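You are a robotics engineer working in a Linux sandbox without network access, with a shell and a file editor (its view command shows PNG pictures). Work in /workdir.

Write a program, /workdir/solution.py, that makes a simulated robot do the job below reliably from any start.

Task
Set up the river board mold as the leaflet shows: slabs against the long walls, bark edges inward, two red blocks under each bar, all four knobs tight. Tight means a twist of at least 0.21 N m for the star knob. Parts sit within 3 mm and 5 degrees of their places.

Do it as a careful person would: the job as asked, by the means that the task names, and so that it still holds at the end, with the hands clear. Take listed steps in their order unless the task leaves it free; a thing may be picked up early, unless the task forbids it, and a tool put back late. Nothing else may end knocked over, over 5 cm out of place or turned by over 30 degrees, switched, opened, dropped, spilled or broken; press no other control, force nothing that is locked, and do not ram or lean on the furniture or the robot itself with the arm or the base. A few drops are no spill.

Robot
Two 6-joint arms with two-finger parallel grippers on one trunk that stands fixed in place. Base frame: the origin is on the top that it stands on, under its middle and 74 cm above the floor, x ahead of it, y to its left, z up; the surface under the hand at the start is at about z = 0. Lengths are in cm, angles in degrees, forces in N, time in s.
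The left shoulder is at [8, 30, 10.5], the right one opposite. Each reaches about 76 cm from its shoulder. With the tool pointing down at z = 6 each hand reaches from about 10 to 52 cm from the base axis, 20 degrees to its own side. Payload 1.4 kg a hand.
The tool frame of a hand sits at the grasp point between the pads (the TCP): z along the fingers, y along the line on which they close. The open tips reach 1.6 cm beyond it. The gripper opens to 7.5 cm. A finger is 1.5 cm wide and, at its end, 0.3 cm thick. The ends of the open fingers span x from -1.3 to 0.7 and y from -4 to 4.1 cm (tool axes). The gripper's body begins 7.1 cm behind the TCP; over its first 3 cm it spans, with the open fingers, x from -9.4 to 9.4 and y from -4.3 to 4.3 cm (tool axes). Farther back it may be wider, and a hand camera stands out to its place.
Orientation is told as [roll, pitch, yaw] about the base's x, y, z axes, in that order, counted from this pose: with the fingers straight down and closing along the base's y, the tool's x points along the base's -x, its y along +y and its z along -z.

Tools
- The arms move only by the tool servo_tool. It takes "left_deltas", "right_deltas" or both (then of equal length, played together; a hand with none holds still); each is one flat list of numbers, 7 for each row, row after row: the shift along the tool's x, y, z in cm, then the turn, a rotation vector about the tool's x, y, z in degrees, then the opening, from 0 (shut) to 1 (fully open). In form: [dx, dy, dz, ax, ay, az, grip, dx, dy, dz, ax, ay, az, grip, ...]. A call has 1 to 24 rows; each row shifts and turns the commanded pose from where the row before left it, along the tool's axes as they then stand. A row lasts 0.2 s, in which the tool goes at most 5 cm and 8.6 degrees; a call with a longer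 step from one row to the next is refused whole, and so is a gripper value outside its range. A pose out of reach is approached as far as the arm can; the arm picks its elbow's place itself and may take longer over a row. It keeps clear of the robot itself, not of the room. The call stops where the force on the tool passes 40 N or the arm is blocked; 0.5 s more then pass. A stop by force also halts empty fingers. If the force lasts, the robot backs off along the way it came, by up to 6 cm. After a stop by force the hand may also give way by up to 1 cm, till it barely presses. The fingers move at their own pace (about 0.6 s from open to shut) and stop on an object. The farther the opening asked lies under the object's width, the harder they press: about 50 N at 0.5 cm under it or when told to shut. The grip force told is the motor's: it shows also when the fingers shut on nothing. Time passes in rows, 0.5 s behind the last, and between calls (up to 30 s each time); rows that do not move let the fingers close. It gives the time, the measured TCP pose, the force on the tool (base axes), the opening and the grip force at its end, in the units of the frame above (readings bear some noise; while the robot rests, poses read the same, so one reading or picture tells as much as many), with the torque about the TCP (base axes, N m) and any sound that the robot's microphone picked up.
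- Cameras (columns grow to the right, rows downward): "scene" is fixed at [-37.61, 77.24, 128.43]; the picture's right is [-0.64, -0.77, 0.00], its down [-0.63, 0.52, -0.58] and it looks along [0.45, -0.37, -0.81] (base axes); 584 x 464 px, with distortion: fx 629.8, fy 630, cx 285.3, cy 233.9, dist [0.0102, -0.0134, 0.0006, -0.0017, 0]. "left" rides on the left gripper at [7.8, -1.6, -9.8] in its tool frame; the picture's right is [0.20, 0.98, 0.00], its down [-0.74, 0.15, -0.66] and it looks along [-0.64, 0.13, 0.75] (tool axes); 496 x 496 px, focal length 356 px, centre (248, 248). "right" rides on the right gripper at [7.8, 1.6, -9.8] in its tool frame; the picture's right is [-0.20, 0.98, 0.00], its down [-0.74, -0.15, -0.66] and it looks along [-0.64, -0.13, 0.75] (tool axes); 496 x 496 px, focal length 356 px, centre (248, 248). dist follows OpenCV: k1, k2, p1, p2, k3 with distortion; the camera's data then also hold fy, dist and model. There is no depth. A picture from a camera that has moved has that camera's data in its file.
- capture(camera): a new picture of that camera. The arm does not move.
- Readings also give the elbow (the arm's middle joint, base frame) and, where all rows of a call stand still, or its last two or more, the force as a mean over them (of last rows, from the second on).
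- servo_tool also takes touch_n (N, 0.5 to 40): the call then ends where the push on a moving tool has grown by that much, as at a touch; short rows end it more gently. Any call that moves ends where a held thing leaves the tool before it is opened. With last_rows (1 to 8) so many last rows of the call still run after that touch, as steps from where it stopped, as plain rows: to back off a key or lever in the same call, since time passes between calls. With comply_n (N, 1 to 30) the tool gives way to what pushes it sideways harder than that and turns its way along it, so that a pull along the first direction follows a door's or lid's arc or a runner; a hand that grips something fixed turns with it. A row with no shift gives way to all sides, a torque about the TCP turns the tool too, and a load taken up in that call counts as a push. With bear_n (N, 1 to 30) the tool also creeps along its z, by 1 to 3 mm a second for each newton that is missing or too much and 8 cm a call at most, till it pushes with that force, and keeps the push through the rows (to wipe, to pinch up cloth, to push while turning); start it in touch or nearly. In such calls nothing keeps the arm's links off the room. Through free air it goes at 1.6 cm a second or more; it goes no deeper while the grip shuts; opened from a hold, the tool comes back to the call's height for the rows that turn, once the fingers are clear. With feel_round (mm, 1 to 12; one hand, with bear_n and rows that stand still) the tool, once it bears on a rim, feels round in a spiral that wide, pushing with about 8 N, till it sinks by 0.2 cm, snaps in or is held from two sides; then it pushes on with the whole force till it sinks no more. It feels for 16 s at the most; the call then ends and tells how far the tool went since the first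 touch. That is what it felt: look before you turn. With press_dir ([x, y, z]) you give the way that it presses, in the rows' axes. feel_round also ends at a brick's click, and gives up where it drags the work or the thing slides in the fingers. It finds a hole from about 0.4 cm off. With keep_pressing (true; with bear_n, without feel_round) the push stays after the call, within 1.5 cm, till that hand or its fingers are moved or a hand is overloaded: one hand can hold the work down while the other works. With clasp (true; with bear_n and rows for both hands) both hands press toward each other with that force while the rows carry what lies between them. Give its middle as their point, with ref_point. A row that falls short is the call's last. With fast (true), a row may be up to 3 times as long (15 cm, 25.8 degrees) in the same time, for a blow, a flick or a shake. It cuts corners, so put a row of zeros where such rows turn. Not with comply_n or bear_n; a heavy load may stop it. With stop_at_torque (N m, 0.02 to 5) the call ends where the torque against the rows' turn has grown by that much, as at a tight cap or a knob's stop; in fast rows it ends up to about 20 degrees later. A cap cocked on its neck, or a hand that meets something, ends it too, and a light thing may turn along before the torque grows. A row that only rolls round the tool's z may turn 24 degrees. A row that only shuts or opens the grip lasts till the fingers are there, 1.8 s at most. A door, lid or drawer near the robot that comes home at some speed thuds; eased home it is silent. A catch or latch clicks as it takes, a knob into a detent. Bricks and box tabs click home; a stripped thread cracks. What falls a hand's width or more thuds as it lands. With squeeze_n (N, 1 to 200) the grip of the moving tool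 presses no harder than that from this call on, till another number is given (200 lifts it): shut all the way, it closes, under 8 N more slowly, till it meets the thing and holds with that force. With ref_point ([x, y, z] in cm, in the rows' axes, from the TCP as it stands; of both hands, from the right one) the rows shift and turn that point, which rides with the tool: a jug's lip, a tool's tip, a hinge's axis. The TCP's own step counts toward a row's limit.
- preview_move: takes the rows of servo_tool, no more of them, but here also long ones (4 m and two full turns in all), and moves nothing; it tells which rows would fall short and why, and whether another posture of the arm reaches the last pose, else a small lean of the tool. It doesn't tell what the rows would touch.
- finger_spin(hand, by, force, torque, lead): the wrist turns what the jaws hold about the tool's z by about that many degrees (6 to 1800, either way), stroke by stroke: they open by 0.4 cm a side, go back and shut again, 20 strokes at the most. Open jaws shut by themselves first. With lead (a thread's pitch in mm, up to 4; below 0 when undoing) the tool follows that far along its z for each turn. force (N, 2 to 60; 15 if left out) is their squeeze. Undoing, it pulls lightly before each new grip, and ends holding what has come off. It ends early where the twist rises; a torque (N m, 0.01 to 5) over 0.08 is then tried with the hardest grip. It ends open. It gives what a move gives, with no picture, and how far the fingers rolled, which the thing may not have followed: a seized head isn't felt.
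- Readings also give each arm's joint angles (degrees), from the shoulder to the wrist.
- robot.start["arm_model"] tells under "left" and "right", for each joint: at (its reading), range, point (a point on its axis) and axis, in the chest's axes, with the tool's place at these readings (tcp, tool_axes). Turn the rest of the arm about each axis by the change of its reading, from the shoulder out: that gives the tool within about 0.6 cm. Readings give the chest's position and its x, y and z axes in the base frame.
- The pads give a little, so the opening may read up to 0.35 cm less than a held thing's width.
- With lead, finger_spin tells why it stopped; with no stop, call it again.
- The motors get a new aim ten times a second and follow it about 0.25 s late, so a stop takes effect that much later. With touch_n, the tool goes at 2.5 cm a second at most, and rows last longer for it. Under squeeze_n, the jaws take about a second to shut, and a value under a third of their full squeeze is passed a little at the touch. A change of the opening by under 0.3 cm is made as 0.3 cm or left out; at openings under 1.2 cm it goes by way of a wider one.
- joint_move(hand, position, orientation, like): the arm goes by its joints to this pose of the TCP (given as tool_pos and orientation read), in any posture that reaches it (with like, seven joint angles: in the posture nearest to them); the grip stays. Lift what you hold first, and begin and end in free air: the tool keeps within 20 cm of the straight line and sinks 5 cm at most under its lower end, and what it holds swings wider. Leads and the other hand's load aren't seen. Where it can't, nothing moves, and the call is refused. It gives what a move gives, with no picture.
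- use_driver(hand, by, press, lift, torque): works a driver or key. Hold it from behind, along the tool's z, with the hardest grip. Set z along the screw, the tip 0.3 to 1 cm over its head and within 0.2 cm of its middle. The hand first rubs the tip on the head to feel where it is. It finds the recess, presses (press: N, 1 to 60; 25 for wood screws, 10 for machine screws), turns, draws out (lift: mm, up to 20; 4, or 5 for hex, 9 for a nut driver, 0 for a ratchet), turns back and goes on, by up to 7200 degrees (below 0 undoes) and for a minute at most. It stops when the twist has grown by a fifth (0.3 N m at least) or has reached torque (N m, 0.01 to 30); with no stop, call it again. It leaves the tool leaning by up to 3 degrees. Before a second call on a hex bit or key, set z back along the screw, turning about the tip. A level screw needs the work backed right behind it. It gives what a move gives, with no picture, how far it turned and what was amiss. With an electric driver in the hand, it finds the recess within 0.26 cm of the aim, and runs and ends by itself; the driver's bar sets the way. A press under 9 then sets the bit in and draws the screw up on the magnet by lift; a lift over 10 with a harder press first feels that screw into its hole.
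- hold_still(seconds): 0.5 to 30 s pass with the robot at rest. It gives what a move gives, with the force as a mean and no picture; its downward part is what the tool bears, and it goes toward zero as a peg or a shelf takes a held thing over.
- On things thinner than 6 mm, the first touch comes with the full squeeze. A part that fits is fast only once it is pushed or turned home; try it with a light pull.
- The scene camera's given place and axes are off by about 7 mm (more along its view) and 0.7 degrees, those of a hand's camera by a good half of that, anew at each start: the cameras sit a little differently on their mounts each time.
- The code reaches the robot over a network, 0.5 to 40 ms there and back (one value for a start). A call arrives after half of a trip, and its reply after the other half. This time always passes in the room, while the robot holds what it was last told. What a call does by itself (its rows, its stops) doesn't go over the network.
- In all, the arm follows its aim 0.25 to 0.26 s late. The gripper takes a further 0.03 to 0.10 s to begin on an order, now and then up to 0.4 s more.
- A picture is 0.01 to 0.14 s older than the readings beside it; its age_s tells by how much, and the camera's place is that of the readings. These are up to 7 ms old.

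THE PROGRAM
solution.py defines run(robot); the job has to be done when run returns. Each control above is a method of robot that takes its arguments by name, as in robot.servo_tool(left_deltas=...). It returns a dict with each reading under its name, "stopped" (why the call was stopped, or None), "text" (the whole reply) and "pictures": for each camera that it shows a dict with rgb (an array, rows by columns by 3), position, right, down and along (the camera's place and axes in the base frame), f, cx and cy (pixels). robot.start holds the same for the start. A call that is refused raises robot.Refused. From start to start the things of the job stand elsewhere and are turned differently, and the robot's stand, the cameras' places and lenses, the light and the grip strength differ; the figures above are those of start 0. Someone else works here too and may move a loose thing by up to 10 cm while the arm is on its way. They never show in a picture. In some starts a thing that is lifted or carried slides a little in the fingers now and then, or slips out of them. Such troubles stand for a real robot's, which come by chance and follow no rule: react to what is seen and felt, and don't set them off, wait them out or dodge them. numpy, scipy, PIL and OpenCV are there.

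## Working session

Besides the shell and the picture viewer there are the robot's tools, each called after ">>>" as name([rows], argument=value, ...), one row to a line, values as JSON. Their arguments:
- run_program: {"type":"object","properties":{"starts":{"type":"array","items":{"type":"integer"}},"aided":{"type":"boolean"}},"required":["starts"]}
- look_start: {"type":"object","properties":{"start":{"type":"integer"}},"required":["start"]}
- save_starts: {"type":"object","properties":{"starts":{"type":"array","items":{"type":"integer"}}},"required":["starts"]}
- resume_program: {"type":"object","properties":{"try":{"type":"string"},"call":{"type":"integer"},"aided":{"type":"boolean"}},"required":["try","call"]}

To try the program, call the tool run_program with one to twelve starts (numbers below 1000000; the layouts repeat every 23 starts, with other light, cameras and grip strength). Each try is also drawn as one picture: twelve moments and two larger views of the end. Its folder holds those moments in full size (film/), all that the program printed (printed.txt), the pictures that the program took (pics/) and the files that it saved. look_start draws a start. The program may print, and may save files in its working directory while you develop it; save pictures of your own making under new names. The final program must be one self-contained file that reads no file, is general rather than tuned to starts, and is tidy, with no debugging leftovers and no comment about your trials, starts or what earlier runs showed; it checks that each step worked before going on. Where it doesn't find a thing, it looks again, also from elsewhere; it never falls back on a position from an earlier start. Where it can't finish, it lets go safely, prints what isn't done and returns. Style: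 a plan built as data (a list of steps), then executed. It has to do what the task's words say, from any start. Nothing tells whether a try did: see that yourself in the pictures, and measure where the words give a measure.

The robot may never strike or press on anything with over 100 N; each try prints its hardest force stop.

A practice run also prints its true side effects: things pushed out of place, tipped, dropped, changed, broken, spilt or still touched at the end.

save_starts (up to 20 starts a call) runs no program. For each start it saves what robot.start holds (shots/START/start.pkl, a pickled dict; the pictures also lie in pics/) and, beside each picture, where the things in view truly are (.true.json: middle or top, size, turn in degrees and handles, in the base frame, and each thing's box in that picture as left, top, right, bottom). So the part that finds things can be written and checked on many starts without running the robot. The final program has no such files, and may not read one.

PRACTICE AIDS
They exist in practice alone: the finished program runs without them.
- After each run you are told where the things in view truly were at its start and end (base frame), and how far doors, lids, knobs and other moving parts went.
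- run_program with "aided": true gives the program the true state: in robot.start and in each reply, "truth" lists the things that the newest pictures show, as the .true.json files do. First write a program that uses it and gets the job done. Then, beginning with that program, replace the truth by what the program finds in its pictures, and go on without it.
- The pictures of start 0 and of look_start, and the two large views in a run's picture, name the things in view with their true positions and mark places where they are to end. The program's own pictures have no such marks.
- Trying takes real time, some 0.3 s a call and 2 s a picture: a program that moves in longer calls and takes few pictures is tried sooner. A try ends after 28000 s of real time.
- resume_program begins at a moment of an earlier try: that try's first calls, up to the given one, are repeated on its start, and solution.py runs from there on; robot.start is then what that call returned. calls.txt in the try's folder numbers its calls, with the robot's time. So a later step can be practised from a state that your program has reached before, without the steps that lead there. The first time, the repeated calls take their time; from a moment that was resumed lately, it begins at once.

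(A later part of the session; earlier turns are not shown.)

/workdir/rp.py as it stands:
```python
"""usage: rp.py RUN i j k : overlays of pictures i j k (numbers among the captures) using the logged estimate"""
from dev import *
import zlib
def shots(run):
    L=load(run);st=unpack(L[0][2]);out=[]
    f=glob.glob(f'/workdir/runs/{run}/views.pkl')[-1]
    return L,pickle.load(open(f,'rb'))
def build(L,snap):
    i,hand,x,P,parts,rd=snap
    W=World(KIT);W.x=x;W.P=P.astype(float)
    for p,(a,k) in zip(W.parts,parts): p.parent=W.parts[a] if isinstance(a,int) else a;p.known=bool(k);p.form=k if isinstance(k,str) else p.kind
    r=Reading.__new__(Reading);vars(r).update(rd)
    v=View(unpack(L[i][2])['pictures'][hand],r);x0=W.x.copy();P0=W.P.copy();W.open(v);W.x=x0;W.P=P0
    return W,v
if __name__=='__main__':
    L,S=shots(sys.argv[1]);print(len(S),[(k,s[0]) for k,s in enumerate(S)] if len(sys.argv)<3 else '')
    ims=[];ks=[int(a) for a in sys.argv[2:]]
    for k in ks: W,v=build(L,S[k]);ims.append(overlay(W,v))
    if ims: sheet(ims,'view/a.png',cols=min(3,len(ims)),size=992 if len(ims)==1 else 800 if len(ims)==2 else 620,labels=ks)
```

```bash
cd /workdir && sed -n 14,75p src/p3*.py; cat src/p6*.py
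```

```text
def colour_masks(rgb):
    """Where a picture has the colour of the table and of each kind of part. The fingers serve as a grey card."""
    logs = np.log(cv2.GaussianBlur(rgb.astype(np.float32), (0, 0), 0.9) + 4)
    tints = logs - logs[..., 1:2]
    red, _, blue = np.moveaxis(tints - np.median(tints[400:460, 20:-20], axis=(0, 1)), 2, 0)
    table = (blue - red > 0.25) & (blue - red < 1.0) & (blue > 0.1) & (blue < 0.5)
    light = np.exp(logs[..., 1] - np.median(logs[table, 1] if table.sum() > 3000 else logs[..., 1]))
    grey = ~table & (np.abs(red) < 0.2) & (np.abs(blue) < 0.25)
    dark = ~table & (light < 0.85) & (np.abs(red) < 0.3) & (np.abs(blue) < 0.35)
    wood = (red > 0.02) & (red < 0.55) & (blue > -0.65) & (red - blue > 0.2)
    masks = {"table": table, "base": grey & (light > 0.7), "long wall": grey & (light > 1.0),
             "bar": grey & (light > 0.7), "end wall": (blue < -0.7) & (red < 0.5),
             "walnut slab": wood & (light < 1.15) | dark, "maple slab": wood & (light > 0.95),
             "block": (red > 0.45) & (blue > -0.55), "knob": dark & grey, "white": grey & (light > 1.2)}
    return {name: mask.astype(np.uint8) for name, mask in masks.items()}


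class View:
    """One picture of a hand's camera, with the reading of its arm."""

    def __init__(self, picture, reading):
        self.reading, self.rgb = reading, picture["rgb"]
        self.f, self.centre = picture["f"], np.array([picture["cx"], picture["cy"]]) - 0.5
        axes = np.array([picture["right"], picture["down"], picture["along"]]).T
        self.told = frame(Rotation.from_matrix(axes).as_matrix(), picture["position"])
        self.tone = cv2.GaussianBlur(np.sqrt(self.rgb.astype(np.float32) + 10), (0, 0), 0.6)
        self.clear = np.ones(self.rgb.shape[:2], np.uint8)
        self.colours = colour_masks(self.rgb)

    def project(self, camera, points):
        local = carry(inverse(camera), points)
        return local[..., :2] / np.maximum(local[..., 2:], 0.5) * self.f + self.centre

    def paint(self, image, camera, points, value):
        pixels = np.clip(self.project(camera, points), -3000, 3000)
        cv2.fillConvexPoly(image, cv2.convexHull(np.round(pixels).astype(np.int32)), value)

    def sample(self, image, pixels, outside=0):
        pixels = pixels.astype(np.float32)
        return cv2.remap(image, pixels[..., 0], pixels[..., 1], cv2.INTER_LINEAR, borderValue=outside)

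    def edges(self, sight, reach):
        """Along each point's normal, the strength and the exact offset of the picture's edges, pixel by pixel."""
        offsets = np.arange(-reach - 2, reach + 3)
        line = sight.pixels[:, None] + sight.normals[:, None] * offsets[None, :, None]
        beside = sight.normals[:, None, ::-1] * [-1, 1]
        tone = sum(self.sample(self.tone, line + k * beside) for k in (-1.2, 0, 1.2)) / 3
        slope = np.linalg.norm(tone[:, 2:] - tone[:, :-2], axis=2)
        before, here, after = slope[:, :-2], slope[:, 1:-1], slope[:, 2:]
        peak = (here >= before) & (here > after) & (self.sample(self.clear, line[:, 2:-2]) > 0)
        hollow = sight.outer[:, None] * self.sample(self.colours["table"], line[:, 2:-2] + 3 * sight.normals[:, None])
        shift = 0.5 * (before - after) / np.minimum(before - 2 * here + after, -1e-6)
        return peak * (1 - 0.8 * hollow) * here ** 2 / (here ** 2 + 0.55 ** 2), offsets[2:-2] + np.clip(shift, -0.5, 0.5)


class Part:
    """A thing of the kit. Its pose counts from its parent: None (the table), the base, or a hand's name.

    Its form is its kind while it stands upright.
    """
# ---------------------------------------------------------------- choosing grasps, stopovers and paths

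# The robot's own camera pole and the feet of its arms: x, y, radius, height.
POSTS = ((0, 0, 5.0, 80), (6, 30, 4.8, 13.5), (6, -30, 4.8, 13.5))
# The room that the robot keeps round an upper arm, between a forearm and the pole, and round a parked arm.
UPPER_ARM_ROOM, POLE_ROOM, PARKED_ROOM = 5.1, 8.0, 10.5
UPPER_ARM_RADIUS = 3.5
PITCHES = rad([0, -12, -22, -30, -36, 15, 28])
HOVER = 0.5
LAST_RESORT = 0.2

# Shares of a path's way and of its wrist roll: rolling all along, or only in the middle of the way.
STAGES = ([(0, 0), (1, 1)], [(0, 0), (0.3, 0), (0.7, 1), (1, 1)])

# A way to take a part: the tool's pose in the part's frame before and after the fingers shut, and their opening.
Take = namedtuple("Take", "arm approach grasp opening worth")

# A turn of a knob: the tool's first pose over the seat, the angle, and the opening for the way back.
Stroke = namedtuple("Stroke", "tool angle opening")
TWIST_STEP = rad(7.5)


def alike(part, T):
    """The poses that are as good as T, by the part's symmetry."""
    return [T @ pose(yaw=yaw) for yaw in np.arange(0, 2 * np.pi - 0.01, part.shape.period or np.pi / 6)]


def grasps(part, pitch):
    handling = part.handling
    height = handling.tip + 0.55 * np.cos(pitch) + 0.6 * abs(np.sin(pitch))
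    spins = np.arange(0, 2 * np.pi - 0.01, min(np.pi, part.shape.period or np.pi / 6))
    tool = pose(-handling.shift, 0, height, pitch=pitch) @ DOWN @ pose(z=0.55 - FINGER_TIP)
    return [pose(*handling.middle, yaw=spin) @ tool for spin in spins]


def rolled(part, grasp, roll):
    """A grasp tipped about a thin part's length. The part tips with it as the fingers shut."""
    pivot = part.handling.tip + 1.0
    return pose(z=pivot + 1.2 * abs(np.sin(roll)), roll=roll) @ pose(z=-pivot) @ grasp


def drawn_back(T):
    """A leaning tool's pose, drawn back along the table."""
    return pose(*-3.5 * T[:2, 2]) @ T


class Planner:
    """Judges poses and paths against the arms' reach and against all that stands on the table."""

    def __init__(self, world, room, arms):
        self.world, self.room, self.arms = world, room, arms
        self.missed = []

    def clearance(self, points, radii=0.0, skip=None):
        """The least gap between these balls and anything but the table and the part to be skipped."""
        z, cells = points[:, 2], self.room.cells(points)
        columns = [(gaps[cells], height) for height, gaps in self.room.gaps.items()]
        columns += [(np.hypot(points[:, 0] - x, points[:, 1] - y) - radius, height) for x, y, radius, height in POSTS]
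        gaps = [np.maximum(beside, z - height) for beside, height in columns]
        for part in self.world.parts:
            if part.known and part is not skip and not isinstance(part.parent, str):
                local = carry(inverse(self.world.place(part)), points)
                if np.hypot(local[:, 0], local[:, 1]).min() < part.shape.high[0] + 9:
                    gaps += [np.maximum(low - local, local - high).max(axis=1) for low, high in part.shape.blocks]
        return np.min(np.array(gaps) - radii)

    def hand_clearance(self, arm, T, opening, skip=None):
        points, radii = gripper_balls(arm.hand, round(opening, 1))
        return self.clearance(carry(T, points), radii, skip)

    def body_clearance(self, arm, q, opening):
        """The least gap that a posture leaves beyond the room which the robot keeps round its own parts."""
        T, (foot, shoulder, elbow, wrist, *_), _ = arm.chain.forward(q)
        points, radii = gripper_balls(arm.hand, round(opening, 1))
        points, other = carry(T, points), np.array([1, -0.9 * foot[1]])
        return min(np.min(from_segment(points, shoulder, elbow) - 0.6 * radii) - UPPER_ARM_ROOM,
                   from_segment(np.zeros((1, 2)), elbow[:2], wrist[:2])[0] - POLE_ROOM,
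                   np.min(np.linalg.norm(points[:, :2] - other, axis=1) - radii) - PARKED_ROOM)

    def ease(self, arm, T, opening, part):
        """How freely the hand can be at T and lift from there: 2 at best, 0 if it cannot."""
        _, q, room = arm.reckon(T)
        if room < rad(2) or not rad(10) < q[2] < rad(148):
            return 0
        if any(hand == arm.hand and np.dot(apart(T, tool), (1, 4)) < 1.5 for hand, tool in self.missed):
            return 0
        gap = min(self.hand_clearance(arm, at, opening, part) for at in (raised(T, 0.5), arm.truly(arm.lifted(q, 3))))
        own, spare = self.body_clearance(arm, q, opening), arm.chain.limits[5, 1] - abs(q[5])
        if gap < 0.2 or own < -1.0:
            return 0
        ease = np.clip(min(gap, own) / 1.5, 0, 1) + min(room / rad(7), spare / rad(20), 1)
        return ease * min((q[2] - rad(10)) / BENT, 1) * (1 if own > 0.2 else LAST_RESORT / 2)

    def take_ease(self, arm, part, T):
        """The ease of taking a part with the tool at T, and the opening for it."""
        width = part.handling.width
        return max((self.ease(arm, T, opening, part) * worth, opening)
                   for opening, worth in ((min(width + 3.0, FULLY_OPEN), 1.0), (width + 1.6, 0.75)))

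    def seat_ease(self, part, grasp, seat):
        """The ease of bringing a part so held down onto its seat, and the best of the like poses there."""
        handling, arm = part.handling, self.arms["left"]
        best = (0, seat)
        for goal in alike(part, seat):
            T = self.world.place(self.world.base) @ goal @ grasp
            if arm.reckon(raised(T, handling.ledges[0] + HOVER + 0.2))[2] > rad(1.5):
                best = max(best, (self.ease(arm, T, handling.width + 0.6, part), goal), key=lambda option: option[0])
        return best

    def stroke(self, part, seat):
        """The longest turn that the hand can give a knob on this seat."""
        arm, centre = self.arms["left"], self.world.place(self.world.base) @ seat
        yaws = arm.chain.bearing(centre[:2, 3]) - heading(centre) + np.arange(16, -17, -1) * TWIST_STEP
        tools = [pose(z=0.3, yaw=yaw) @ grasps(part, 0)[0] for yaw in yaws]
        reached = [arm.reckon(raised(centre @ T, part.handling.ledges[0] + HOVER))[2] > rad(1.5) for T in tools]
        eases = {opening: np.array([self.ease(arm, centre @ T, opening, part) for T in tools]) * reached
                 for opening in (FULLY_OPEN, part.handling.width + 1.8)}
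        for wanted, steps, opening in itertools.product((LAST_RESORT, 0), (24, 16, 8, 6, 5), eases):
            ease, first = max((eases[opening][i:i + steps + 1].min(), i) for i in range(len(tools) - steps))
            if ease > wanted:
                return Stroke(tools[first], steps * TWIST_STEP, opening)
        raise Trouble("the hand has no room to turn a knob")

    def stopovers(self, part, now, hand="left", farthest=41):
        """Free places on the table in reach of an arm, the nearest to a pose first."""
        foot = self.arms[hand].chain.foot
        yaws = [0.0] if part.shape.round else heading(now) + np.arange(12) * np.pi / 6
        spots = [pose(*(foot + radius * np.array([np.cos(bearing), np.sin(bearing)])), yaw=yaw)
                 for radius in range(25, farthest + 1, 4) for bearing in rad(np.arange(-84, 91, 6)) for yaw in yaws]
        spots.sort(key=lambda T: np.dot(apart(T, now), (1, 6)) + 0.6 * abs(np.linalg.norm(T[:2, 3] - foot) - 33))
        points = part.shape.points[part.shape.points[:, 2] == part.shape.height][::2] * [1, 1, 0]
        for T in spots:
            outline = carry(T, points)
            known = self.room.bare[self.room.cells(outline)] > 0
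            if known.mean() > 0.8 and self.clearance(outline, skip=part) > (3.0 if part.shape.round else 2.0):
                yield T

    def takes(self, part):
        """The ways to take a part from where it lies, the best first."""
        now, found = self.world.place(part), []
        for rolls in ([0], rad([-12, 12]), rad([-22, 22])) if part.form == "end wall" else ([0],):
            for roll, pitch, arm in itertools.product(rolls, PITCHES, self.arms.values()):
                for grasp in grasps(part, pitch):
                    approach = rolled(part, grasp, roll)
                    ease, opening = self.take_ease(arm, part, now @ approach)
                    found += [Take(arm, approach, grasp, opening, ease - 2 * abs(pitch))] if ease else []
            if found:
                break
        return sorted(found, key=lambda take: -take.worth)

    def tumble(self, part):
        """A take of a part that lies on its side, and a pose on the table from which it falls upright."""
        if part.form not in TIPPING:
            raise Trouble(f"the {part.kind} lies on its side")
        half, takes = part.shape.high[1], self.takes(part)
        tips = [pose(y=-side * half) @ hinge(np.array([0, side * half, 0]), np.eye(3)[0], -side * TIPPING[part.form])
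                for side in (-1, 1)]
        for wanted, arm in itertools.product((1.7, 0.6), self.arms.values()):
            own = [take for take in takes if take.arm is arm][:2]
            spots = self.stopovers(part, self.world.place(part), arm.hand, 61) if own else ()
            for spot, take, tip in itertools.product(spots, own, tips):
                T = spot @ tip @ take.grasp
                if all(self.ease(arm, at, part.handling.width + 0.5, part) > wanted for at in (T, drawn_back(T))):
                    return take, spot @ tip
        raise Trouble(f"no way to stand the {part.kind} up was found")

    def route(self, part, seats):
        """The next carry of a part: a take, and either the number of one of these seats or a stopover on the table."""
        left, takes = self.arms["left"], self.takes(part)
        steepest = np.cos(rad(5 if part.shape.round else 25))
        for take in takes:
            if take.arm is left and -take.grasp[2, 2] > steepest and take.worth > min(0.6, takes[0].worth - 0.3):
                ease, index = max((self.seat_ease(part, take.grasp, seat)[0], i) for i, seat in enumerate(seats))
                if ease:
                    return take, index, None
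        finals = [grasp for grasp in grasps(part, 0) if any(self.seat_ease(part, grasp, seat)[0] for seat in seats)]
        for wanted in (1.6, 0.01) if takes and finals else ():
            for spot in self.stopovers(part, self.world.place(part)):
                if any(self.take_ease(left, part, spot @ grasp)[0] > wanted for grasp in finals):
                    for take, goal in itertools.product(takes[:3], alike(part, spot)):
                        if self.ease(take.arm, goal @ take.grasp, take.opening, part) > wanted:
                            return take, None, goal
        raise Trouble(f"no way to carry the {part.kind} was found")

    def handiest(self, tools, opening, part):
        """Of these poses for the left hand, one that has room round it and needs little turning."""
        arm = self.arms["left"]
        return max(tools, key=lambda T: self.ease(arm, T, opening, part) + arm.reckon(T)[2] - 0.5 * apart(T, arm.tool())[1])

    def ways(self, arm, goal):
        """Lists of postures that lead to a goal: first the direct ones, then those that roll the wrist in the open."""
        ends = arm.joint_path([])[0], goal
        heights = [arm.truly(q)[2, 3] for q in ends]
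        levels = [level for level in (0, 9, 11, 13, 15.5, 18, 21, 25, 30) if level == 0 or level > min(heights)]

        def at(level):
            return [arm.lifted(q, max(0, level - height)) for q, height in zip(ends, heights)]

        for stages, level in itertools.product(STAGES, levels):
            first, last = at(level)
            yield [first + (last - first) * np.r_[[way] * 5, roll] for way, roll in stages] + [goal]
        for level, swing in itertools.product((11, 14, 18), rad([20, 0, -20, 40])):
            first, last = at(level)
            hub = np.r_[swing, arm.lifted(arm.chain.home, max(0, level - arm.chain.tool[2, 3]))[1:5]]
            yield [first, np.r_[hub, first[5]], np.r_[hub, last[5]], last, goal]

    def path(self, arm, goal):
        """The postures through which an arm gets to the goal posture with room round its hand and load."""
        points, radii = gripper_balls(arm.hand, round(arm.opening, 1))
        if arm.held:
            load = carry(DOWN @ pose(*self.world.x[arm.held.slot]), arm.held.shape.points[::3])
            points, radii = np.r_[points, load], np.r_[radii, np.zeros(len(load))]

        def gap(q, cloud):
            own = from_segment(cloud, *arm.chain.forward(q)[1][1:3]) - UPPER_ARM_RADIUS
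            return min(self.clearance(cloud, radii), np.min(np.minimum(cloud[:, 2] - 2.5, own) - radii))

        options = []
        for postures in self.ways(arm, goal):
            path = arm.joint_path(postures)
            clouds = [carry(arm.truly(q), points) for q in path]
            gaps = np.array([gap(q, cloud) for q, cloud in zip(path, clouds)])
            ramps = [gaps[end] + 0.25 * np.array([np.abs(cloud - clouds[end]).max() for cloud in clouds]) for end in (0, -1)]
            shortfalls = np.maximum(np.minimum(2.2, np.minimum(*ramps)) - gaps, 0)
            if shortfalls.max() < 0.3:
                print('  way',len(options)) if len(postures)==5 and len(options)>2 and np.allclose(postures[1][:5],postures[2][:5]) else 0  #DEV
                return postures
            options.append((np.sum(shortfalls ** 2), postures))
        print('  tight path %.2f'%min(o[0] for o in options))  #DEV
        return min(options, key=lambda option: option[0])[1]
```

```bash
cd /workdir && sed -n 1,300p src/p7*.py
```

```text
# ---------------------------------------------------------------- the work

KIT = ["base"] + ["long wall"] * 2 + ["walnut slab", "maple slab"] + ["end wall", "bar"] * 2 + ["block", "knob"] * 4


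def vantage(swing, reach, side):
    """A posture from which a hand's camera looks steeply down, to the inner (1) or outer (-1) side of its arm."""
    shoulder, elbow, wrist, tilt = {"near": (-28, 102, 82, 22), "middle": (-10, 88, 81, 22), "far": (10, 66, 78, 27)}[reach]
    return rad([swing, shoulder, elbow, wrist, 90 - side * tilt, side * 104])


VANTAGES = {
    "left": [vantage(0, "near", -1), vantage(-20, "near", -1), vantage(-70, "near", -1), vantage(-55, "middle", -1),
             vantage(-60, "far", -1), vantage(-40, "far", -1), vantage(-20, "far", -1), vantage(-70, "far", 1),
             vantage(-90, "near", 1), vantage(-45, "near", 1), vantage(-5, "far", 1), vantage(5, "middle", 1),
             vantage(60, "far", 1)],
    "right": [vantage(70, "far", -1), vantage(45, "middle", -1), vantage(60, "far", 1), vantage(40, "middle", 1),
              vantage(45, "near", 1), vantage(20, "middle", 1), vantage(15, "near", 1), vantage(-15, "near", 1),
              vantage(-5, "middle", -1), vantage(-5, "near", -1)]}
PARKED = {"left": vantage(-25, "near", 1), "right": vantage(-30, "near", -1)}

STILL = np.r_[0.03, 0.03, 0, 0, 0, rad(0.1)]
IN_HAND = np.r_[0.3, 0.1, 0.2, rad([1.5, 2.5, 1.5])]
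SLIDES = (0.25 * IN_HAND, IN_HAND, IN_HAND * [3, 1, 4, 1, 4, 1])
SEATED = np.r_[0.12, 0.12, 0.12, rad([0.7, 0.7, 1.0])]

# How far aside of and above its seat a part may seem. Studs and slots guide the walls, so only a gross miss counts.
LEEWAY = {"long wall": (0.7, 0.9), "end wall": (0.6, 0.9), "block": (0.18, 0.35), "bar": (0.3, 0.35)}

# The reach of the strokes with which a part feels for its way, and each try's direction and shift to the side.
SWEEP = 1.1
SWEEPS = [(rad(angle), aside) for angle, aside in
          ((0, 0), (45, 0), (0, 0.3), (180, 0.3), (135, 0), (90, 0.3), (270, 0.3), (180, 0))]

# A slab is laid off its wall by a finger's room. Its way down leads one end and then the other past the end walls.
SLAB_GAP, SLAB_TILT = 1.35, rad(4)
SLAB_WAY = ((0.35, 4.3), (0.35, 3.0), (-0.15, 3.0), (-0.15, 1.6))
KNOB_TORQUE, THREAD = 0.3, 6 * 2 * np.pi


class Workshop:
    """The two arms, what is known of the table, and the skills that the plan calls on."""

    def __init__(self, robot):
        self.robot, self.world, self.room = robot, World(KIT), Room()
        self.arms = {hand: Arm(robot, hand, self.world) for hand in ("left", "right")}
        self.left = self.arms["left"]
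        self.planner = Planner(self.world, self.room, self.arms)

    # ---- looking

    def survey(self):
        """Finds the errors of arms and cameras, the parts, and what else stands on the table."""
        world, views = self.world, []
        for hand, arm in self.arms.items():
            world.match_fingers(View(self.robot.start["pictures"][hand], arm.reading))
            arm.swing([arm.lifted(arm.reading.q, 6), PARKED[hand] if hand == "right" else VANTAGES[hand][0]])
        for hand, arm in self.arms.items():
            for q in VANTAGES[hand]:
                arm.swing([q])
                views.append(arm.picture())
            arm.swing([PARKED[hand]])
        prior = world.P.copy()
        for view in views:
            self.read(view, least=0.8)
        world.P = prior
        for part in world.parts:
            world.loosen(part.slot, lying(2.0, rad(6)))
        for view in views:
            self.read(view, least=0.62)
        for view in views:
            world.open(view)
            self.room.add(world, view)
        self.room.finish(world)
        for arm in self.arms.values():
            arm.narrow_limits()
        print('survey',sum(p.known for p in world.parts),np.degrees(world.x[:6]))  #DEV

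    def read(self, view, least):
        """Sets a picture right by the parts that are known, and looks for the others in it."""
        world = self.world
        world.open(view)
        known = world.in_view(view)
        share = world.match(view, known) if known else None
        absent = set()
        for part in world.parts if share is None or share > 0.45 else ():
            if part.known and part.parent is None and vacant(world, view, part):
                part.known = False
            if not part.known and part.kind not in absent and not discover(world, view, part, least):
                absent.add(part.kind)

    def seek(self, part):
        """Looks for a part from above, first where it was last and then all over the table."""
        world, last = self.world, self.world.place(part)[:2, 3]
        part.known = False
        looks = [(arm, q + [shift, 0, 0, 0, 0, 0], shift) for shift in (0, rad(-11))
                 for hand, arm in self.arms.items() for q in VANTAGES[hand]]
        looks.sort(key=lambda look: np.linalg.norm(look[0].truly(look[1])[:2, 3] - last) - 200 * look[2])
        for arm, q, _ in looks:
            self.travel(arm, q)
            view = arm.picture()
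            if rediscover(world, view, part):
                return self.room.finish(world)
        raise Trouble(f"the {part.kind} was not found")

    def sight_loose(self, arm, part):
        """Looks at a part that lies on the table."""
        world, view = self.world, arm.picture()
        if not (world.follow(view, [part], [lying(0.5, rad(2.5))], 0.7)
                or rediscover(world, view, part, world.place(part)[:2, 3], 13)):
            self.seek(part)

    def sight_held(self, arm, view, fresh=False):
        """Measures how a part that was just taken sits in the fingers, or whether it has slid since."""
        world, part = self.world, arm.held
        if not arm.holds(part):
            raise Trouble(f"the {part.kind} is not in the fingers")
        x, P = world.x.copy(), world.P.copy()
        if world.follow(view, [part], SLIDES, 0.65) is False:
            raise Trouble(f"the {part.kind} does not show in the fingers")
        if not fresh and np.dot(apart(pose(*x[part.slot]), pose(*world.x[part.slot])), (1, part.shape.high[0])) < 0.2:
            world.x, world.P = x, P
        print('   held',np.r_[self.world.x[part.slot[:3]],np.degrees(self.world.x[part.slot[3:]])],arm.reading.opening)  #DEV

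    def sight_mold(self, view):
        """Sets the picture right by the base and what is seated on it."""
        world, held = self.world, self.left.held
        if held:
            free = np.ones_like(view.clear)
            world.blot(view, free, held)
            view.clear &= cv2.erode(free, np.ones((11, 11), np.uint8))
        parts = [world.base] + [part for part in world.parts if part.known and part.parent is world.base]
        if world.follow(view, parts, [STILL, lying(0.4, rad(1.5))], 0.55) is False:
            yaw = world.base.slot[5]
            before = world.x[yaw]
            self.left.lift(3.0)
            self.seek(world.base)
            world.x[yaw] = before + wrap(world.x[yaw] - before, world.base.shape.period)
            raise Trouble("the mold was not where it was expected")

    # ---- carrying

    def remoteness(self, part):
        """How far a part lies from the left arm."""
        return np.linalg.norm(self.world.place(part)[:2, 3] - self.left.chain.foot) if part.known else np.inf

    def park(self, but=None):
        for arm in self.arms.values():
            if arm is not but and np.abs(arm.reading.q - PARKED[arm.hand]).max() > 0.1:
                arm.swing(self.planner.path(arm, PARKED[arm.hand]))

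    def travel(self, arm, q):
        """Takes an arm to a posture, with the other one out of its way."""
        self.park(but=arm)
        arm.swing(self.planner.path(arm, q))

    def travel_over(self, arm, T, height):
        _, q, room = arm.reckon(T)
        if room < 0:
            raise Trouble(f"the {arm.hand} arm does not reach")
        self.travel(arm, arm.lifted(q, height))

    def grasp_of(self, arm):
        """The tool's pose in the frame of the part that it holds."""
        return inverse(DOWN @ pose(*self.world.x[arm.held.slot]))

    def pick(self, part, take):
        """Takes a part. Tells whether it did: not if it was moved meanwhile, or slid in the fingers."""
        world, arm = self.world, take.arm
        planned, form, height = world.place(part), part.form, part.shape.height + 1.3
        arm.opening = take.opening
        self.travel_over(arm, planned @ take.approach, height)
        here, on_table = arm.reading, part.parent is None
        self.sight_loose(arm, part)
        now = world.place(part)
        if part.shape.round:
            now = min(alike(part, now), key=lambda T: apart(T, planned)[1])
        distance, angle = apart(now, planned)
        print(' pick',part.form,arm.hand,numbers(now)[[0,1,5]],'moved %.2f %.1f'%(distance,np.degrees(angle)))  #DEV
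        T = now @ take.approach
        if arm.reading is not here or part.form != form or distance > 1.5 or angle > rad(15) or arm.reckon(T)[2] < rad(0.5):
            return False
        arm.settle(arm.truly(arm.lifted(arm.reckon(T)[1], height)), within=0.3)
        if arm.settle(T, within=0.18) < part.handling.tip + 0.2:
            arm.grip(0)
        else:
            self.planner.missed.append((arm.hand, T))
        if not arm.holds(part):
            print('MISSED',part.form,arm.reading.opening)  #DEV
            if arm.opening == 0:
                part.form = min(part.forms, key=lambda form: abs(HANDLING[form].width - arm.reading.opening))
            arm.grip(take.opening)
            arm.lift(height)
            return False
        arm.held, arm.grasp = part, take.grasp
        world.put(part, arm.hand, DOWN @ inverse(take.grasp), IN_HAND)
        arm.lift(2.5)
        self.sight_held(arm, arm.picture(), fresh=True)
        slid = inverse(take.grasp) @ self.grasp_of(arm)
        if on_table and (abs(slid[2, 3]) > 0.7 or slid[2, 2] < np.cos(rad(12))):
            print('SLID',part.kind,numbers(slid))  #DEV
            self.set_down(arm, now, take.opening)
        return arm.held is part

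    def let_go(self, arm, opening, parent, T, spread):
        """Opens the fingers on a part that rests at T."""
        part, arm.held = arm.held, None
        self.world.put(part, parent, T, spread)
        arm.aim = blend(arm.aim, arm.reading.tool, 0.5)
        arm.grip(0, LIGHT_SQUEEZE)
        arm.grip(opening, LIGHT_SQUEEZE)

    def set_down(self, arm, goal, opening):
        """Puts the held part on the table."""
        part, T = arm.held, goal @ self.grasp_of(arm)
        if apart(T, arm.tool())[0] > 3:
            self.travel_over(arm, T, 2.0)
            arm.settle(raised(T, 0.8), within=0.4)
        arm.glide(raised(T, -0.5), pace=0.3)
        x, y, *_, yaw = numbers(self.world.place(part, arm.reading))
        print(' set down',numbers(self.world.place(part, arm.reading)))  #DEV
        self.let_go(arm, opening, None, pose(x, y, yaw=yaw), lying(0.2, rad(1.5)))
        arm.lift(part.shape.height + 1.5)

    def stand_up(self, part):
        """Tips a fallen part over its edge, on a free place, and draws the fingers out from under it."""
        take, goal = self.planner.tumble(part)
        if self.pick(part, take):
            arm, T = take.arm, goal @ self.grasp_of(take.arm)
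            self.travel_over(arm, T, 2.0)
            arm.settle(raised(T, 0.8), within=0.3)
            arm.settle(raised(T, -0.15), within=0.3, touching=True)
            print(' tipped',numbers(inverse(goal)@self.world.place(part,arm.reading)),np.degrees(arm.reading.q),arm.reading.force)  #DEV
            self.let_go(arm, arm.reading.opening + 0.5, None, pose(*goal[:2, 3], yaw=heading(goal)), FLAT)
            arm.go([drawn_back(arm.aim)], pace=0.25)
            arm.lift(5.0)
            part.known = False

    def unload(self, arm):
        """Puts what a hand holds on a free place of the table. If the hand is empty, its part counts as lost."""
        part, world = arm.held, self.world
        arm.grip(0)
        if arm.reading.opening < 0.5:
            world.put(part, None, pose(*arm.tool()[:2, 3]), FLAT)
            arm.held, part.known = None, False
            return
        arm.lift(3.0)
        opening = min(arm.reading.opening + 2.5, FULLY_OPEN)
        for spot in self.planner.stopovers(part, world.place(part, arm.reading)):
            for goal in alike(part, spot):
                if self.planner.ease(arm, goal @ arm.grasp, opening, part) > 1:
                    world.put(part, arm.hand, DOWN @ inverse(arm.grasp), IN_HAND)
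                    return self.set_down(arm, goal, opening)
        raise Trouble(f"no place for the {part.kind} was found")

    def recover(self):
        """Empties both hands and draws them up."""
        for arm in self.arms.values():
            for _ in range(3):
                try:
                    if arm.held:
                        self.unload(arm)
                    if arm.tool()[2, 3] < 16:
                        arm.grip(min(arm.reading.opening + 1.2, FULLY_OPEN) if arm.opening == 0 else arm.opening)
                        arm.lift(6.0)
                    break
                except Trouble as trouble:
                    print("While clearing a hand:", trouble)

    def fetch(self, part, seats):
        """Gets a part into the left hand, held so that it can go on one of these seats. Returns its number."""
        self.planner.missed.clear()
        for _ in range(9):
            if not part.known:
                self.seek(part)
            if part.form != part.kind:
                self.stand_up(part)
                continue
            take, seat, stopover = self.planner.route(part, seats)
            if self.pick(part, take):
                if seat is not None:
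                    return seat
                self.set_down(take.arm, stopover, take.opening)
        raise Trouble(f"the {part.kind} could not be taken")

    # ---- seating

    def tool_for(self, goal):
        """Where the tool has to be for the held part to be at this pose in the mold."""
        return self.world.place(self.world.base) @ goal @ self.grasp_of(self.left)

    def offset(self, part, goal):
        """How far a part is off a pose in the mold: the shift of its middle, and the worst miss of its two ends."""
        world = self.world
        T = inverse(world.place(world.base) @ goal) @ world.place(part, self.left.reading)
        ends = np.array([[-1, 0, 0], [1, 0, 0]]) * min(part.shape.high[0], STUD_Y) * (not part.shape.round)
        return T[:3, 3], np.abs(carry(T, ends) - ends).max(axis=0)

    def look_down(self):
        view = self.left.picture()
```

```bash
cd /workdir && sed -n 300,560p src/p7*.py; cat src/p8*.py; cat x10.py; cat build.sh; cat wrap.py
```

```text
        view = self.left.picture()
        self.sight_held(self.left, view)
        self.sight_mold(view)

    def align(self, goal, within, touching=False):
        """Brings the held part to a pose over the mold, by its pictures."""
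        arm = self.left
        for _ in range(3):
            arm.settle(self.tool_for(goal), touching=touching)
            self.look_down()
            shift, miss = self.offset(arm.held, goal)
            print('  align',10*shift,10*miss)  #DEV
            if miss[:2].max() < within:
                return

    def sink(self, goal, height):
        """Lowers the held part to a height over its seat with trembling joints. Returns the height that it gets to."""
        arm = self.left
        start, end = arm.aim, arm.reckon(self.tool_for(raised(goal, height)))[0]
        count = max(5, int(apart(start, end)[0] / 0.4))
        aims = [blend(start, end, (i + 1) / count) for i in range(count)] + [end] * 3
        rows = np.arange(len(aims))
        arm.go(arm.shaken(aims, 0.6 * (-1) ** rows * np.minimum(1, rows[::-1] / 4)))
        shift, miss = self.offset(arm.held, goal)
        print('  sink %.2f'%height,10*shift,10*miss,arm.reading.force)  #DEV
        return shift[2]

    def sweep(self, goal, height, angle, aside=0.0):
        """Drags the held part crosswise over what it has caught on, with a light push, so that it can drop past."""
        arm = self.left
        strokes = np.array([(0, 0), (0, 1), (0, -1), (0, 0), (1, 0), (-1, 0), (0, 0)]) * SWEEP + [aside, 0]
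        spots = [goal @ pose(*pose(yaw=angle)[:2, :2] @ stroke, height - 0.65) for stroke in strokes]
        arm.go([arm.reckon(self.tool_for(spot))[0] for spot in spots], pace=0.28)
        print('  sweep',10*self.offset(arm.held, goal)[0])  #DEV

    def insert(self, goal):
        """Leads the held part past its ledges and onto its seat. It never leans on one by more than a few newtons."""
        arm, ledges = self.left, self.left.held.handling.ledges
        height, sweeps = ledges[0] + HOVER, list(SWEEPS)
        self.align(raised(goal, height), within=0.08)
        arm.settle(self.tool_for(raised(goal, ledges[0] - 0.3)), within=0.2, touching=True)
        while sweeps:
            ledge = next((ledge for ledge in ledges if ledge < height + 0.7), 0)
            before, height = height, self.sink(goal, max(min(height, ledge) - 0.9, -0.55))
            if height < 0.3 or height < 0.45 and ledge == 0:
                return
            if height > before - 0.3:
                height = max(height, min((ledge for ledge in ledges if ledge > height - 0.7), default=0))
                self.align(raised(goal, height + HOVER), within=0.12)
                self.sweep(goal, height, *sweeps.pop(0))
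        raise Trouble(f"the {arm.held.kind} does not go in")

    def bring(self, part, seat):
        """Carries the held part to well over its seat, and returns the pose that it is to take there.

        A long wall hides its studs, so they are first sighted from beside.
        """
        arm, entry = self.left, part.handling.ledges[0]
        ease, goal = self.planner.seat_ease(part, self.grasp_of(arm), seat)
        if not ease:
            raise Trouble(f"the {part.kind} cannot be seated as it is held")
        for aside in (-3.5, 0) if part.kind == "long wall" else (0,):
            T = self.tool_for(goal @ pose(0, aside, entry + HOVER))
            if not aside or arm.reckon(T)[2] > rad(2):
                self.travel_over(arm, T, 1.5)
                self.look_down()
        return goal

    def release(self, goal):
        """Lets go of a seated part, as widely as there is room, and draws the fingers up."""
        arm, part = self.left, self.left.held
        openings = np.minimum(arm.reading.opening + np.array([3.4, 2.4, 1.5, 0.7]), FULLY_OPEN)
        roomy = (o for o in openings if self.planner.hand_clearance(arm, raised(arm.tool(), 0.5), o, part) > 0.4)
        self.let_go(arm, next(roomy, openings[-1]), self.world.base, goal, SEATED)
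        arm.lift(max(3.0, part.handling.ledges[0] + 0.5))

    def fit(self, part, seat):
        """Lowers a wall or a bar onto its seat."""
        goal = self.bring(part, seat)
        self.insert(goal)
        self.release(goal)

    def lay(self, goal):
        """Brings the held part exactly over its seat, all but touching it, and lets it go."""
        part, above = self.left.held, raised(goal, 0.1)
        self.align(above, within=0.08, touching=True)
        print('  laid',10*self.offset(part, goal)[0],TRU(self,part,goal))  #DEV
        if self.offset(part, above)[1].max() > 0.4:
            raise Trouble(f"the {part.kind} does not get down to its place")
        self.release(goal)

    def lay_block(self, part, seat):
        goal = self.bring(part, seat)
        self.align(raised(goal, HOVER), within=0.2)
        self.lay(goal)

    def lay_slab(self, part, seat):
        """Leads a slab between the end walls, first one end and then the other, and lays it down."""
        goal = self.bring(part, seat)
        way = [goal @ pose(x, 0, height, pitch=-SLAB_TILT) for x, height in SLAB_WAY]
        self.align(way[0], within=0.15)
        for T in way[1:]:
            self.left.settle(self.tool_for(T), within=0.2, touching=True)
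        self.look_down()
        print('  between',10*self.offset(part, way[-1])[1])  #DEV
        if self.offset(part, way[-1])[1][2] > 0.4:
            raise Trouble(f"the {part.kind} has caught on an end wall")
        self.lay(goal)

    # ---- checking

    def inspect(self, part, seat):
        """Looks at a part in the mold. Returns how far it is off its seat, like offset."""
        arm, world, expected = self.left, self.world, pose(*self.world.x[part.slot])
        goal = min(alike(part, seat), key=lambda T: apart(T, expected)[1])
        ray = (arm.tool() - world.place(part))[:3, 3]
        if np.linalg.norm(ray[:2]) > 4.5 or ray[2] > 12:
            tools = [world.place(part) @ grasp for grasp in grasps(part, 0)]
            self.travel_over(arm, self.planner.handiest(tools, part.handling.width, part), 4.0)
        arm.opening = FULLY_OPEN
        arm.lift(2.0)
        view = arm.picture()
        part.known = False
        self.sight_mold(view)
        flat = part.kind == "block" or "slab" in part.kind
        world.put(part, world.base, expected, 0)
        if not world.follow(view, [part], [lying(0.35, rad(1.5)), lying(0.9, rad(4))] if flat else [SEATED, 4 * SEATED], 0.6):
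            part.known, part.seat = False, None
            raise Trouble(f"the {part.kind} does not show at its place")
        shift, miss = self.offset(part, goal)
        print(' INSPECT',part.kind,10*shift,10*miss,TRU(self,part,goal))  #DEV
        return shift, miss

    def check(self, part, seat):
        """Makes sure that a part sits right. If it does not, it is to be taken and seated again."""
        shift, miss = self.inspect(part, seat)
        aside, above = LEEWAY[part.kind]
        if np.linalg.norm(shift[:2]) > aside + 0.025 * part.reseated or miss[2] > above:
            part.seat, part.reseated = None, part.reseated + 1
            raise Trouble(f"the {part.kind} is off its place")

    def push(self, part, start, end):
        """Pushes with shut fingers along the y axis of two poses, which lie where they first and last touch."""
        arm, start = self.left, frame(end[:3, :3], start[:3, 3])
        before = start @ pose(0, -1.0, FINGER_TIP)
        tool = self.planner.handiest([before @ pose(yaw=spin) @ DOWN for spin in (0, np.pi)], 0.0, part)
        hand = inverse(start @ pose(y=-1.0)) @ tool
        arm.opening = 0
        self.travel_over(arm, tool, 3.5)
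        for height in (1.8, 0.0):
            arm.settle(raised(tool, height), within=0.2)
        for T in (start, end):
            arm.settle(T @ pose(y=-0.15) @ hand, within=0.15, touching=True)
        print('  push',numbers(inverse(end)@arm.tool())[:3],arm.reading.force)  #DEV
        arm.glide(end @ pose(y=-1.2) @ hand, pace=0.6)
        arm.lift(3.5)
        for other in self.world.parts:
            self.world.loosen(other.slot, 2 * STILL * (other.parent is self.world.base))

    def push_home(self, part, seat):
        """Pushes a slab against the long wall by its bark edge, and to the middle by way of the end wall that it is near."""
        world, home = self.world, seat @ pose(y=SLAB_GAP)
        bark = pose(part.handling.middle[0], SLAB_BACK - part.handling.width, 0.6)
        for tries in range(6):
            shift, _ = self.inspect(part, home)
            mold, side = world.place(world.base) @ home, np.sign(shift[0])
            if shift[1] < -0.12 - 0.02 * tries:
                self.push(part, world.place(part) @ bark, mold @ bark)
            elif abs(shift[0]) > 0.16 + 0.02 * tries:
                face = mold @ pose(side * (SLOT_X + 0.6), SLAB_BACK - WALL_FACE, 1.6, yaw=side * np.pi / 2)
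                self.push(part, face, face @ pose(y=0.15))
            else:
                return
            world.put(part, world.base, home, SEATED)
        raise Trouble(f"the {part.kind} does not lie against the wall")

    # ---- screwing

    def twist(self, stud, tool, angle, step):
        """Turns the tool clockwise about a stud. Returns the angle that it got through, and whether the twist stopped it."""
        arm, before = self.left, heading(self.left.reading.tool)
        aims = [arm.reckon(stud @ pose(yaw=-yaw) @ tool)[0] for yaw in np.arange(step, angle + 1e-6, step)]
        stop = arm.play(aims, stop_at_torque=KNOB_TORQUE)
        turned = wrap(before - heading(arm.reading.tool) - np.pi / 2) + np.pi / 2
        print('  twist %.0f'%np.degrees(turned),10*(inverse(stud)@arm.tool())[:3,3],arm.reading.force,arm.reading.opening,stop)  #DEV
        return turned, bool(stop) and "torque" in stop

    def start_thread(self, part, seat):
        """Sets the held knob on its stud and turns it till it withstands a light pull."""
        arm, world, entry = self.left, self.world, part.handling.ledges[0]
        tool, angle, opening = self.planner.stroke(part, seat)
        for way in rad([0, 45, 180, 225, 90, 135]):
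            goal = seat @ pose(yaw=heading(tool) - heading(self.grasp_of(arm)))
            self.travel_over(arm, self.tool_for(raised(goal, entry + HOVER)), 0.5)
            self.look_down()
            self.align(raised(goal, entry + HOVER), within=0.07)
            arm.glide(self.tool_for(raised(goal, 0.5)), pace=0.2)
            if self.offset(part, goal)[0][2] > entry - 0.4:
                self.sweep(goal, entry - 0.2, way)
            arm.glide(self.tool_for(raised(goal, 0.2)), pace=0.2)
            print('  on stud',10*self.offset(part, goal)[0])  #DEV
            if np.linalg.norm(self.offset(part, goal)[0][:2]) < 0.5:
                part.turned, _ = self.twist(world.place(world.base) @ goal, raised(self.grasp_of(arm), 0.2), angle, TWIST_STEP)
                low = arm.tool()
                arm.play([arm.reckon(raised(low, 1.8))[0]], pace=0.3)
                print('  pull',10*(arm.tool()-low)[:3,3],arm.reading.force)  #DEV
                if arm.tool()[2, 3] - low[2, 3] < 0.6:
                    arm.play([arm.reckon(low)[0]])
                    return self.let_go(arm, opening, world.base, seat, SEATED)
            arm.lift(1.5)
        raise Trouble("the knob does not take to its thread")

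    def regrip(self, stud, tool, opening):
        """Opens the fingers round a knob, turns back and takes the knob again."""
        arm = self.left
        arm.grip(opening)
        if apart(arm.tool(), stud @ tool)[0] > 1.5:
            self.travel_over(arm, stud @ tool, 3.0)
            self.sight_mold(arm.picture())
        back = wrap(heading(stud @ tool) - heading(arm.tool()) - np.pi / 2) + np.pi / 2
        yaws = np.linspace(back, 0, int(abs(back) / TWIST_STEP) + 1, endpoint=False)[1:]
        arm.go([arm.reckon(stud @ pose(z=0.6, yaw=-yaw) @ tool)[0] for yaw in yaws])
        arm.settle(stud @ tool, within=0.4)
        arm.grip(0)
        if abs(arm.reading.opening - HANDLING["knob"].width) > 0.6:
            raise Trouble("the fingers have missed the knob")

    def tighten(self, part, seat):
        """Runs a knob down, stroke by stroke, till the twist has stopped the hand twice in a row."""
        arm, world = self.left, self.world
        tool, angle, opening = self.planner.stroke(part, seat)
        while part.turned < 2 * THREAD:
            stud = world.place(world.base) @ seat
            self.regrip(stud, tool, opening)
            turned, stopped = self.twist(stud, tool, angle, TWIST_STEP)
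            part.turned += turned
            if stopped and self.twist(stud, pose(yaw=-turned) @ tool, rad(16), rad(2))[1]:
                break
        else:
            raise Trouble("the knob does not get tight")
        print(' TIGHT %.0f'%np.degrees(part.turned))  #DEV
        goal = seat @ pose(yaw=heading(inverse(stud) @ arm.tool() @ DOWN))
        world.put(part, world.base, goal, SEATED)
        arm.grip(opening)
        arm.lift(3.0)
        if part.turned < 0.8 * THREAD and self.inspect(part, goal)[0][2] > 0.3:
            raise Trouble("the knob is stuck above its bar")


# ---------------------------------------------------------------- the plan

# A step seats parts of these kinds: one skill gets a held part onto a seat, the other finishes and checks it.
Step = namedtuple("Step", "name kinds seats place finish")
ACROSS = np.pi / 2
TRIES = 5

SLABS = ["walnut slab", "maple slab"]
SLAB_SEATS = [pose(yaw=side) @ pose(0, WALL_FACE - SLAB_BACK - SLAB_GAP, PLATE_TOP) for side in (0, np.pi)]
BLOCK_SEATS = [pose(x, y, SLAB_TOP) for x in (-STUD_X, STUD_X) for y in (-BLOCK_Y, BLOCK_Y)]

PLAN = [
    Step("long walls over the studs", ["long wall"],
         [pose(yaw=side) @ pose(0, STUD_Y, PLATE_TOP) for side in (0, np.pi)], Workshop.fit, Workshop.check),
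    Step("end walls in the slots", ["end wall"],
         [pose(x, 0, PLATE_TOP, yaw=ACROSS) for x in (-SLOT_X, SLOT_X)], Workshop.fit, Workshop.check),
    Step("slabs against the long walls", SLABS, SLAB_SEATS, Workshop.lay_slab, Workshop.push_home),
    Step("blocks on the slabs", ["block"], BLOCK_SEATS, Workshop.lay_block, Workshop.check),
    Step("slabs checked once more", SLABS, SLAB_SEATS, Workshop.lay_slab, Workshop.push_home),
    Step("blocks checked once more", ["block"], BLOCK_SEATS, Workshop.lay_block, Workshop.check),
    Step("bars over the studs", ["bar"],
         [pose(x, 0, WALL_TOP, yaw=ACROSS) for x in (-STUD_X, STUD_X)], Workshop.fit, Workshop.check),
    Step("knobs tight", ["knob"],
         [pose(x, y, BAR_TOP) for x in (-STUD_X, STUD_X) for y in (-STUD_Y, STUD_Y)], Workshop.start_thread, Workshop.tighten),
]


def carry_out(shop, step):
    """Seats the parts of one step, the nearest first, and tries again after a trouble. Tells whether all sit."""
    parts = [part for part in shop.world.parts if part.kind in step.kinds]
    failures = dict.fromkeys(parts, 0)
    failures = {p: 0 for p in parts if step.name not in getattr(p, 'passed', ())}  #DEV
    while failures:
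        checkpoint(shop)  #DEV
        part = min(failures, key=lambda part: (failures[part], shop.remoteness(part)))
        if failures[part] == TRIES:
            return False
        try:
            if part.seat is None:
                free = [i for i in range(len(step.seats)) if all(other.seat != i for other in parts)]
                index = free[shop.fetch(part, [step.seats[i] for i in free])]
                step.place(shop, part, step.seats[index])
                part.seat = index
            step.finish(shop, part, step.seats[part.seat])
            del failures[part]
            part.passed = getattr(part, 'passed', ()) + (step.name,)  #DEV
        except (Trouble, shop.robot.Refused) as trouble:
            print(f"Trouble with the {part.kind}: {trouble}")
            failures[part] += 1
            checkpoint(shop,'trouble')  #DEV
            shop.recover()
    return True


def run(robot):
    np.set_printoptions(precision=2,suppress=True,linewidth=200)  #DEV
    shop, steps = Workshop(robot), list(PLAN)
    try:
        shop.survey()
        while steps and carry_out(shop, steps[0]):
            steps.pop(0)
        shop.park()
    except (Trouble, robot.Refused) as trouble:
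        print("Trouble:", trouble)
        shop.recover()
    print("Not done: " + "; ".join(step.name for step in steps) if steps else "The mold is set up.")
    FINAL(shop)  #DEV
# drop test
def run(robot):
    np.set_printoptions(precision=1,suppress=True,linewidth=200)
    shop=Workshop(robot);shop.survey();W=shop.world;rng=np.random.default_rng(int(abs(W.x[0])*1e6))
    for kind in('end wall','knob','end wall','knob','maple slab','block','end wall','knob'):
        try:
            parts=[p for p in W.parts if p.kind==kind and p.form==kind and p.known]
            if not parts: continue
            part=min(parts,key=shop.remoteness);take=next(t for t in shop.planner.takes(part) if t.arm is shop.left)
            if not shop.pick(part,take): continue
            arm=shop.left
            spot=next(g for s in shop.planner.stopovers(part,W.place(part,arm.reading)) if shop.planner.clearance(s[None,:3,3],skip=part)>7 for g in alike(part,s) if shop.planner.ease(arm,g@take.grasp,7.5,part)>1)
            a=rng.uniform(0,6.28);h=rng.uniform(5,10);v=rng.choice([0,2.,3.]);d=pose(v*np.cos(a),v*np.sin(a));T=raised(spot@take.grasp,h)
            shop.travel(arm,arm.reckon(inverse(d@d)@T)[1])
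            step=inverse(arm.aim)@d@arm.aim;rows=[]
            for g in(0,0,.9,.9): rows+=[*map(float,step[:3,3]),0,0,0,g];arm.aim=arm.aim@step
            arm.opening=6.75;arm.note(robot.servo_tool(left_deltas=rows))
            W.put(part,None,spot,FLAT);arm.held=None;arm.lift(4)
            try: shop.seek(part);seen=part.form
            except Trouble: seen='NOT FOUND'
            c=[t for l in robot.log[::-1][:40] for t in _things(l[2]) if _NAMES.get(t['name'])==kind and np.linalg.norm(np.subtract(t['centre'][:2],spot[:2,3]))<9]
            print('%s h%.0f v%.0f/%.0f %s tilt %s'%(kind[:3],h,v,np.degrees(wrap(a-heading(spot),np.pi)),seen[:6],c[0].get('tilt') if c else '?'))
        except (Trouble,StopIteration) as t: print('T',t);shop.recover()
#!/bin/sh
# usage: build.sh [extra.py] [RUN CALL]  -> dev build ;  build.sh final
cd /workdir
if [ "$1" = final ]; then cat src/p*.py | grep -v '#DEV$' > solution.py
else
  cat src/p*.py $1 > solution.py
  if [ -n "$2" ]; then echo "RESUME=($3,'$(base64 -w0 runs/$2/state_$3.pkl)')" >> solution.py; fi
  cat wrap.py >> solution.py
fi
python3 -m py_compile solution.py && wc -l solution.py


# ======== DEV WRAPPER
import pickle as _pk, time as _tm, traceback as _tb
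def _pack(r):
    r=dict(r);r.pop('truth',None) if False else None
    if r.get('pictures'): r['pictures']={k:dict(p,rgb=cv2.imencode('.png',p['rgb'])[1]) for k,p in r['pictures'].items()}
    return r
class _Log:
    def __init__(s,robot): s.robot=robot;s.start=robot.start;s.Refused=robot.Refused;s.log=[('start',{},_pack(robot.start))];s.t=0
    def __getattr__(s,name):
        def f(**k):
            t=_tm.time()
            try: r=getattr(s.robot,name)(**k)
            except s.Refused as e: s.log.append((name,k,str(e)));raise
            s.t+=_tm.time()-t;s.log.append((name,k,_pack(r)));return r
        return f
_run=run
def run(robot):
    L=_Log(robot);t=_tm.time()
    try: _run(L)
    except SystemExit: pass
    except Exception: print(_tb.format_exc()[-500:])
    _flush();_pk.dump(_VIEWS,open('views.pkl','wb'));_pk.dump(L.log,open('log.pkl','wb'))
    print('calls',len(L.log),'pics',sum(l[0]=='capture' for l in L.log),'real %.0f robot %.0f'%(_tm.time()-t,L.t))
    _print(' | '.join(_SUM if len(_SUM)<13 else _SUM[:8]+['...%d'%len(_SUM)]+_SUM[-4:]))
_SUM=[];_lines=[];_print=print
def print(*a,**k):
    """everything goes to full.txt; only the last lines reach the tool's reply"""
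    t=' '.join(map(str,a));open('full.txt','a').write(t+'\n')
    if not t.startswith(' '): _SUM.append(t[:110])
# ---- checkpoints for resume_program
RESUME=globals().get('RESUME')
def checkpoint(shop,tag=''):
    W=shop.world;n=len(shop.robot.log)-1+_BASE[0]
    ix=lambda p: W.parts.index(p) if isinstance(p,Part) else p
    S=dict(x=W.x,P=W.P,parts=[(ix(p.parent),p.known,p.seat,{k:v for k,v in vars(p).items() if k not in('parent','known','seat','shape','slot','kind')}) for p in W.parts],room={k:v for k,v in vars(shop.room).items() if k!='grid'},
           arms={h:dict(aim=a.aim,opening=a.opening,held=ix(a.held),grasp=a.grasp,chain=vars(a.chain),reading=vars(a.reading)) for h,a in shop.arms.items()})
    import zlib;open('state_%d.pkl'%n,'wb').write(zlib.compress(_pk.dumps(S)))
    print(' == checkpoint',n,tag,'t=%.0f'%next(l[2]['time_s'] for l in shop.robot.log[::-1] if isinstance(l[2],dict) and 'time_s' in l[2]))
_BASE=[0]
def restore(robot,blob):
    import zlib;S=_pk.loads(zlib.decompress(blob))
    shop=Workshop.__new__(Workshop);shop.robot=robot;W=shop.world=World(KIT);shop.room=Room();vars(shop.room).update(S['room'])
    W.x,W.P=S['x'],S['P'];px=lambda i: W.parts[i] if isinstance(i,int) else i
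    for p,(a,k,s,e) in zip(W.parts,S['parts']): p.parent,p.known,p.seat=px(a),k,s;vars(p).update(e)
    shop.arms={}
    for h,d in S['arms'].items():
        a=shop.arms[h]=Arm.__new__(Arm);a.robot,a.hand,a.world=robot,h,W
        a.chain=Chain.__new__(Chain);vars(a.chain).update(d['chain']);a.reading=Reading.__new__(Reading);vars(a.reading).update(d['reading'])
        a.grasp=d.get('grasp');a.aim,a.opening,a.held=d['aim'],d['opening'],px(d['held'])
    shop.left=shop.arms['left'];shop.planner=Planner(W,shop.room,shop.arms)
    return shop
if RESUME:
    import base64;_BASE[0]=RESUME[0];_W=Workshop
    def _new(robot):
        global Workshop
        Workshop=_W;s=restore(robot,base64.b64decode(RESUME[1]));s.survey=lambda:None;return s
    Workshop=_new
# ---- the estimate after each picture, for rp.py
_VIEWS=[];_PEND=[]
def _flush():
    while _PEND:
        i,arm,v=_PEND.pop();W=arm.world
        _VIEWS.append((i,arm.hand,W.x.copy(),W.P.astype('float32'),[(W.parts.index(p.parent) if isinstance(p.parent,Part) else p.parent,p.known and p.form) for p in W.parts],vars(v.reading)))
_pic,_play=Arm.picture,Arm.play
def _picture(self):
    _flush();v=_pic(self);_PEND.append((len(self.robot.log)-1,self,v));print('    [pic %d]'%len(_VIEWS));return v
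def _playing(self,*a,**k): _flush();return _play(self,*a,**k)
Arm.picture,Arm.play=_picture,_playing
# ---- truth, in aided runs
_NAMES={'mold base':'base','long white wall':'long wall','yellow end wall':'end wall','clamp bar':'bar','dark walnut slab':'walnut slab','pale maple slab':'maple slab','red block':'block','star knob':'knob'}
def _things(r):
    T=r.get('truth') if isinstance(r,dict) else None
    return (T['things'] if isinstance(T,dict) else T) or []
def TRU(shop,part,goal):
    T=_things(shop.robot.log[-1][2]);b=[t for l in shop.robot.log[::-1][:60] for t in _things(l[2]) if t['name']=='mold base']
    c=[t for t in T if _NAMES.get(t['name'])==part.kind]
    if not b or not c: return ''
    B=pose(*b[0]['centre'][:2],0,yaw=rad(b[0]['yaw']))
    B=min((B,B@pose(yaw=np.pi)),key=lambda A:apart(A,shop.world.place(shop.world.base))[1])
    return 'true',min((10*(carry(inverse(B@goal),t['centre'])-[0,0,part.shape.height/2]) for t in c),key=np.linalg.norm)
def FINAL(shop): pass
```

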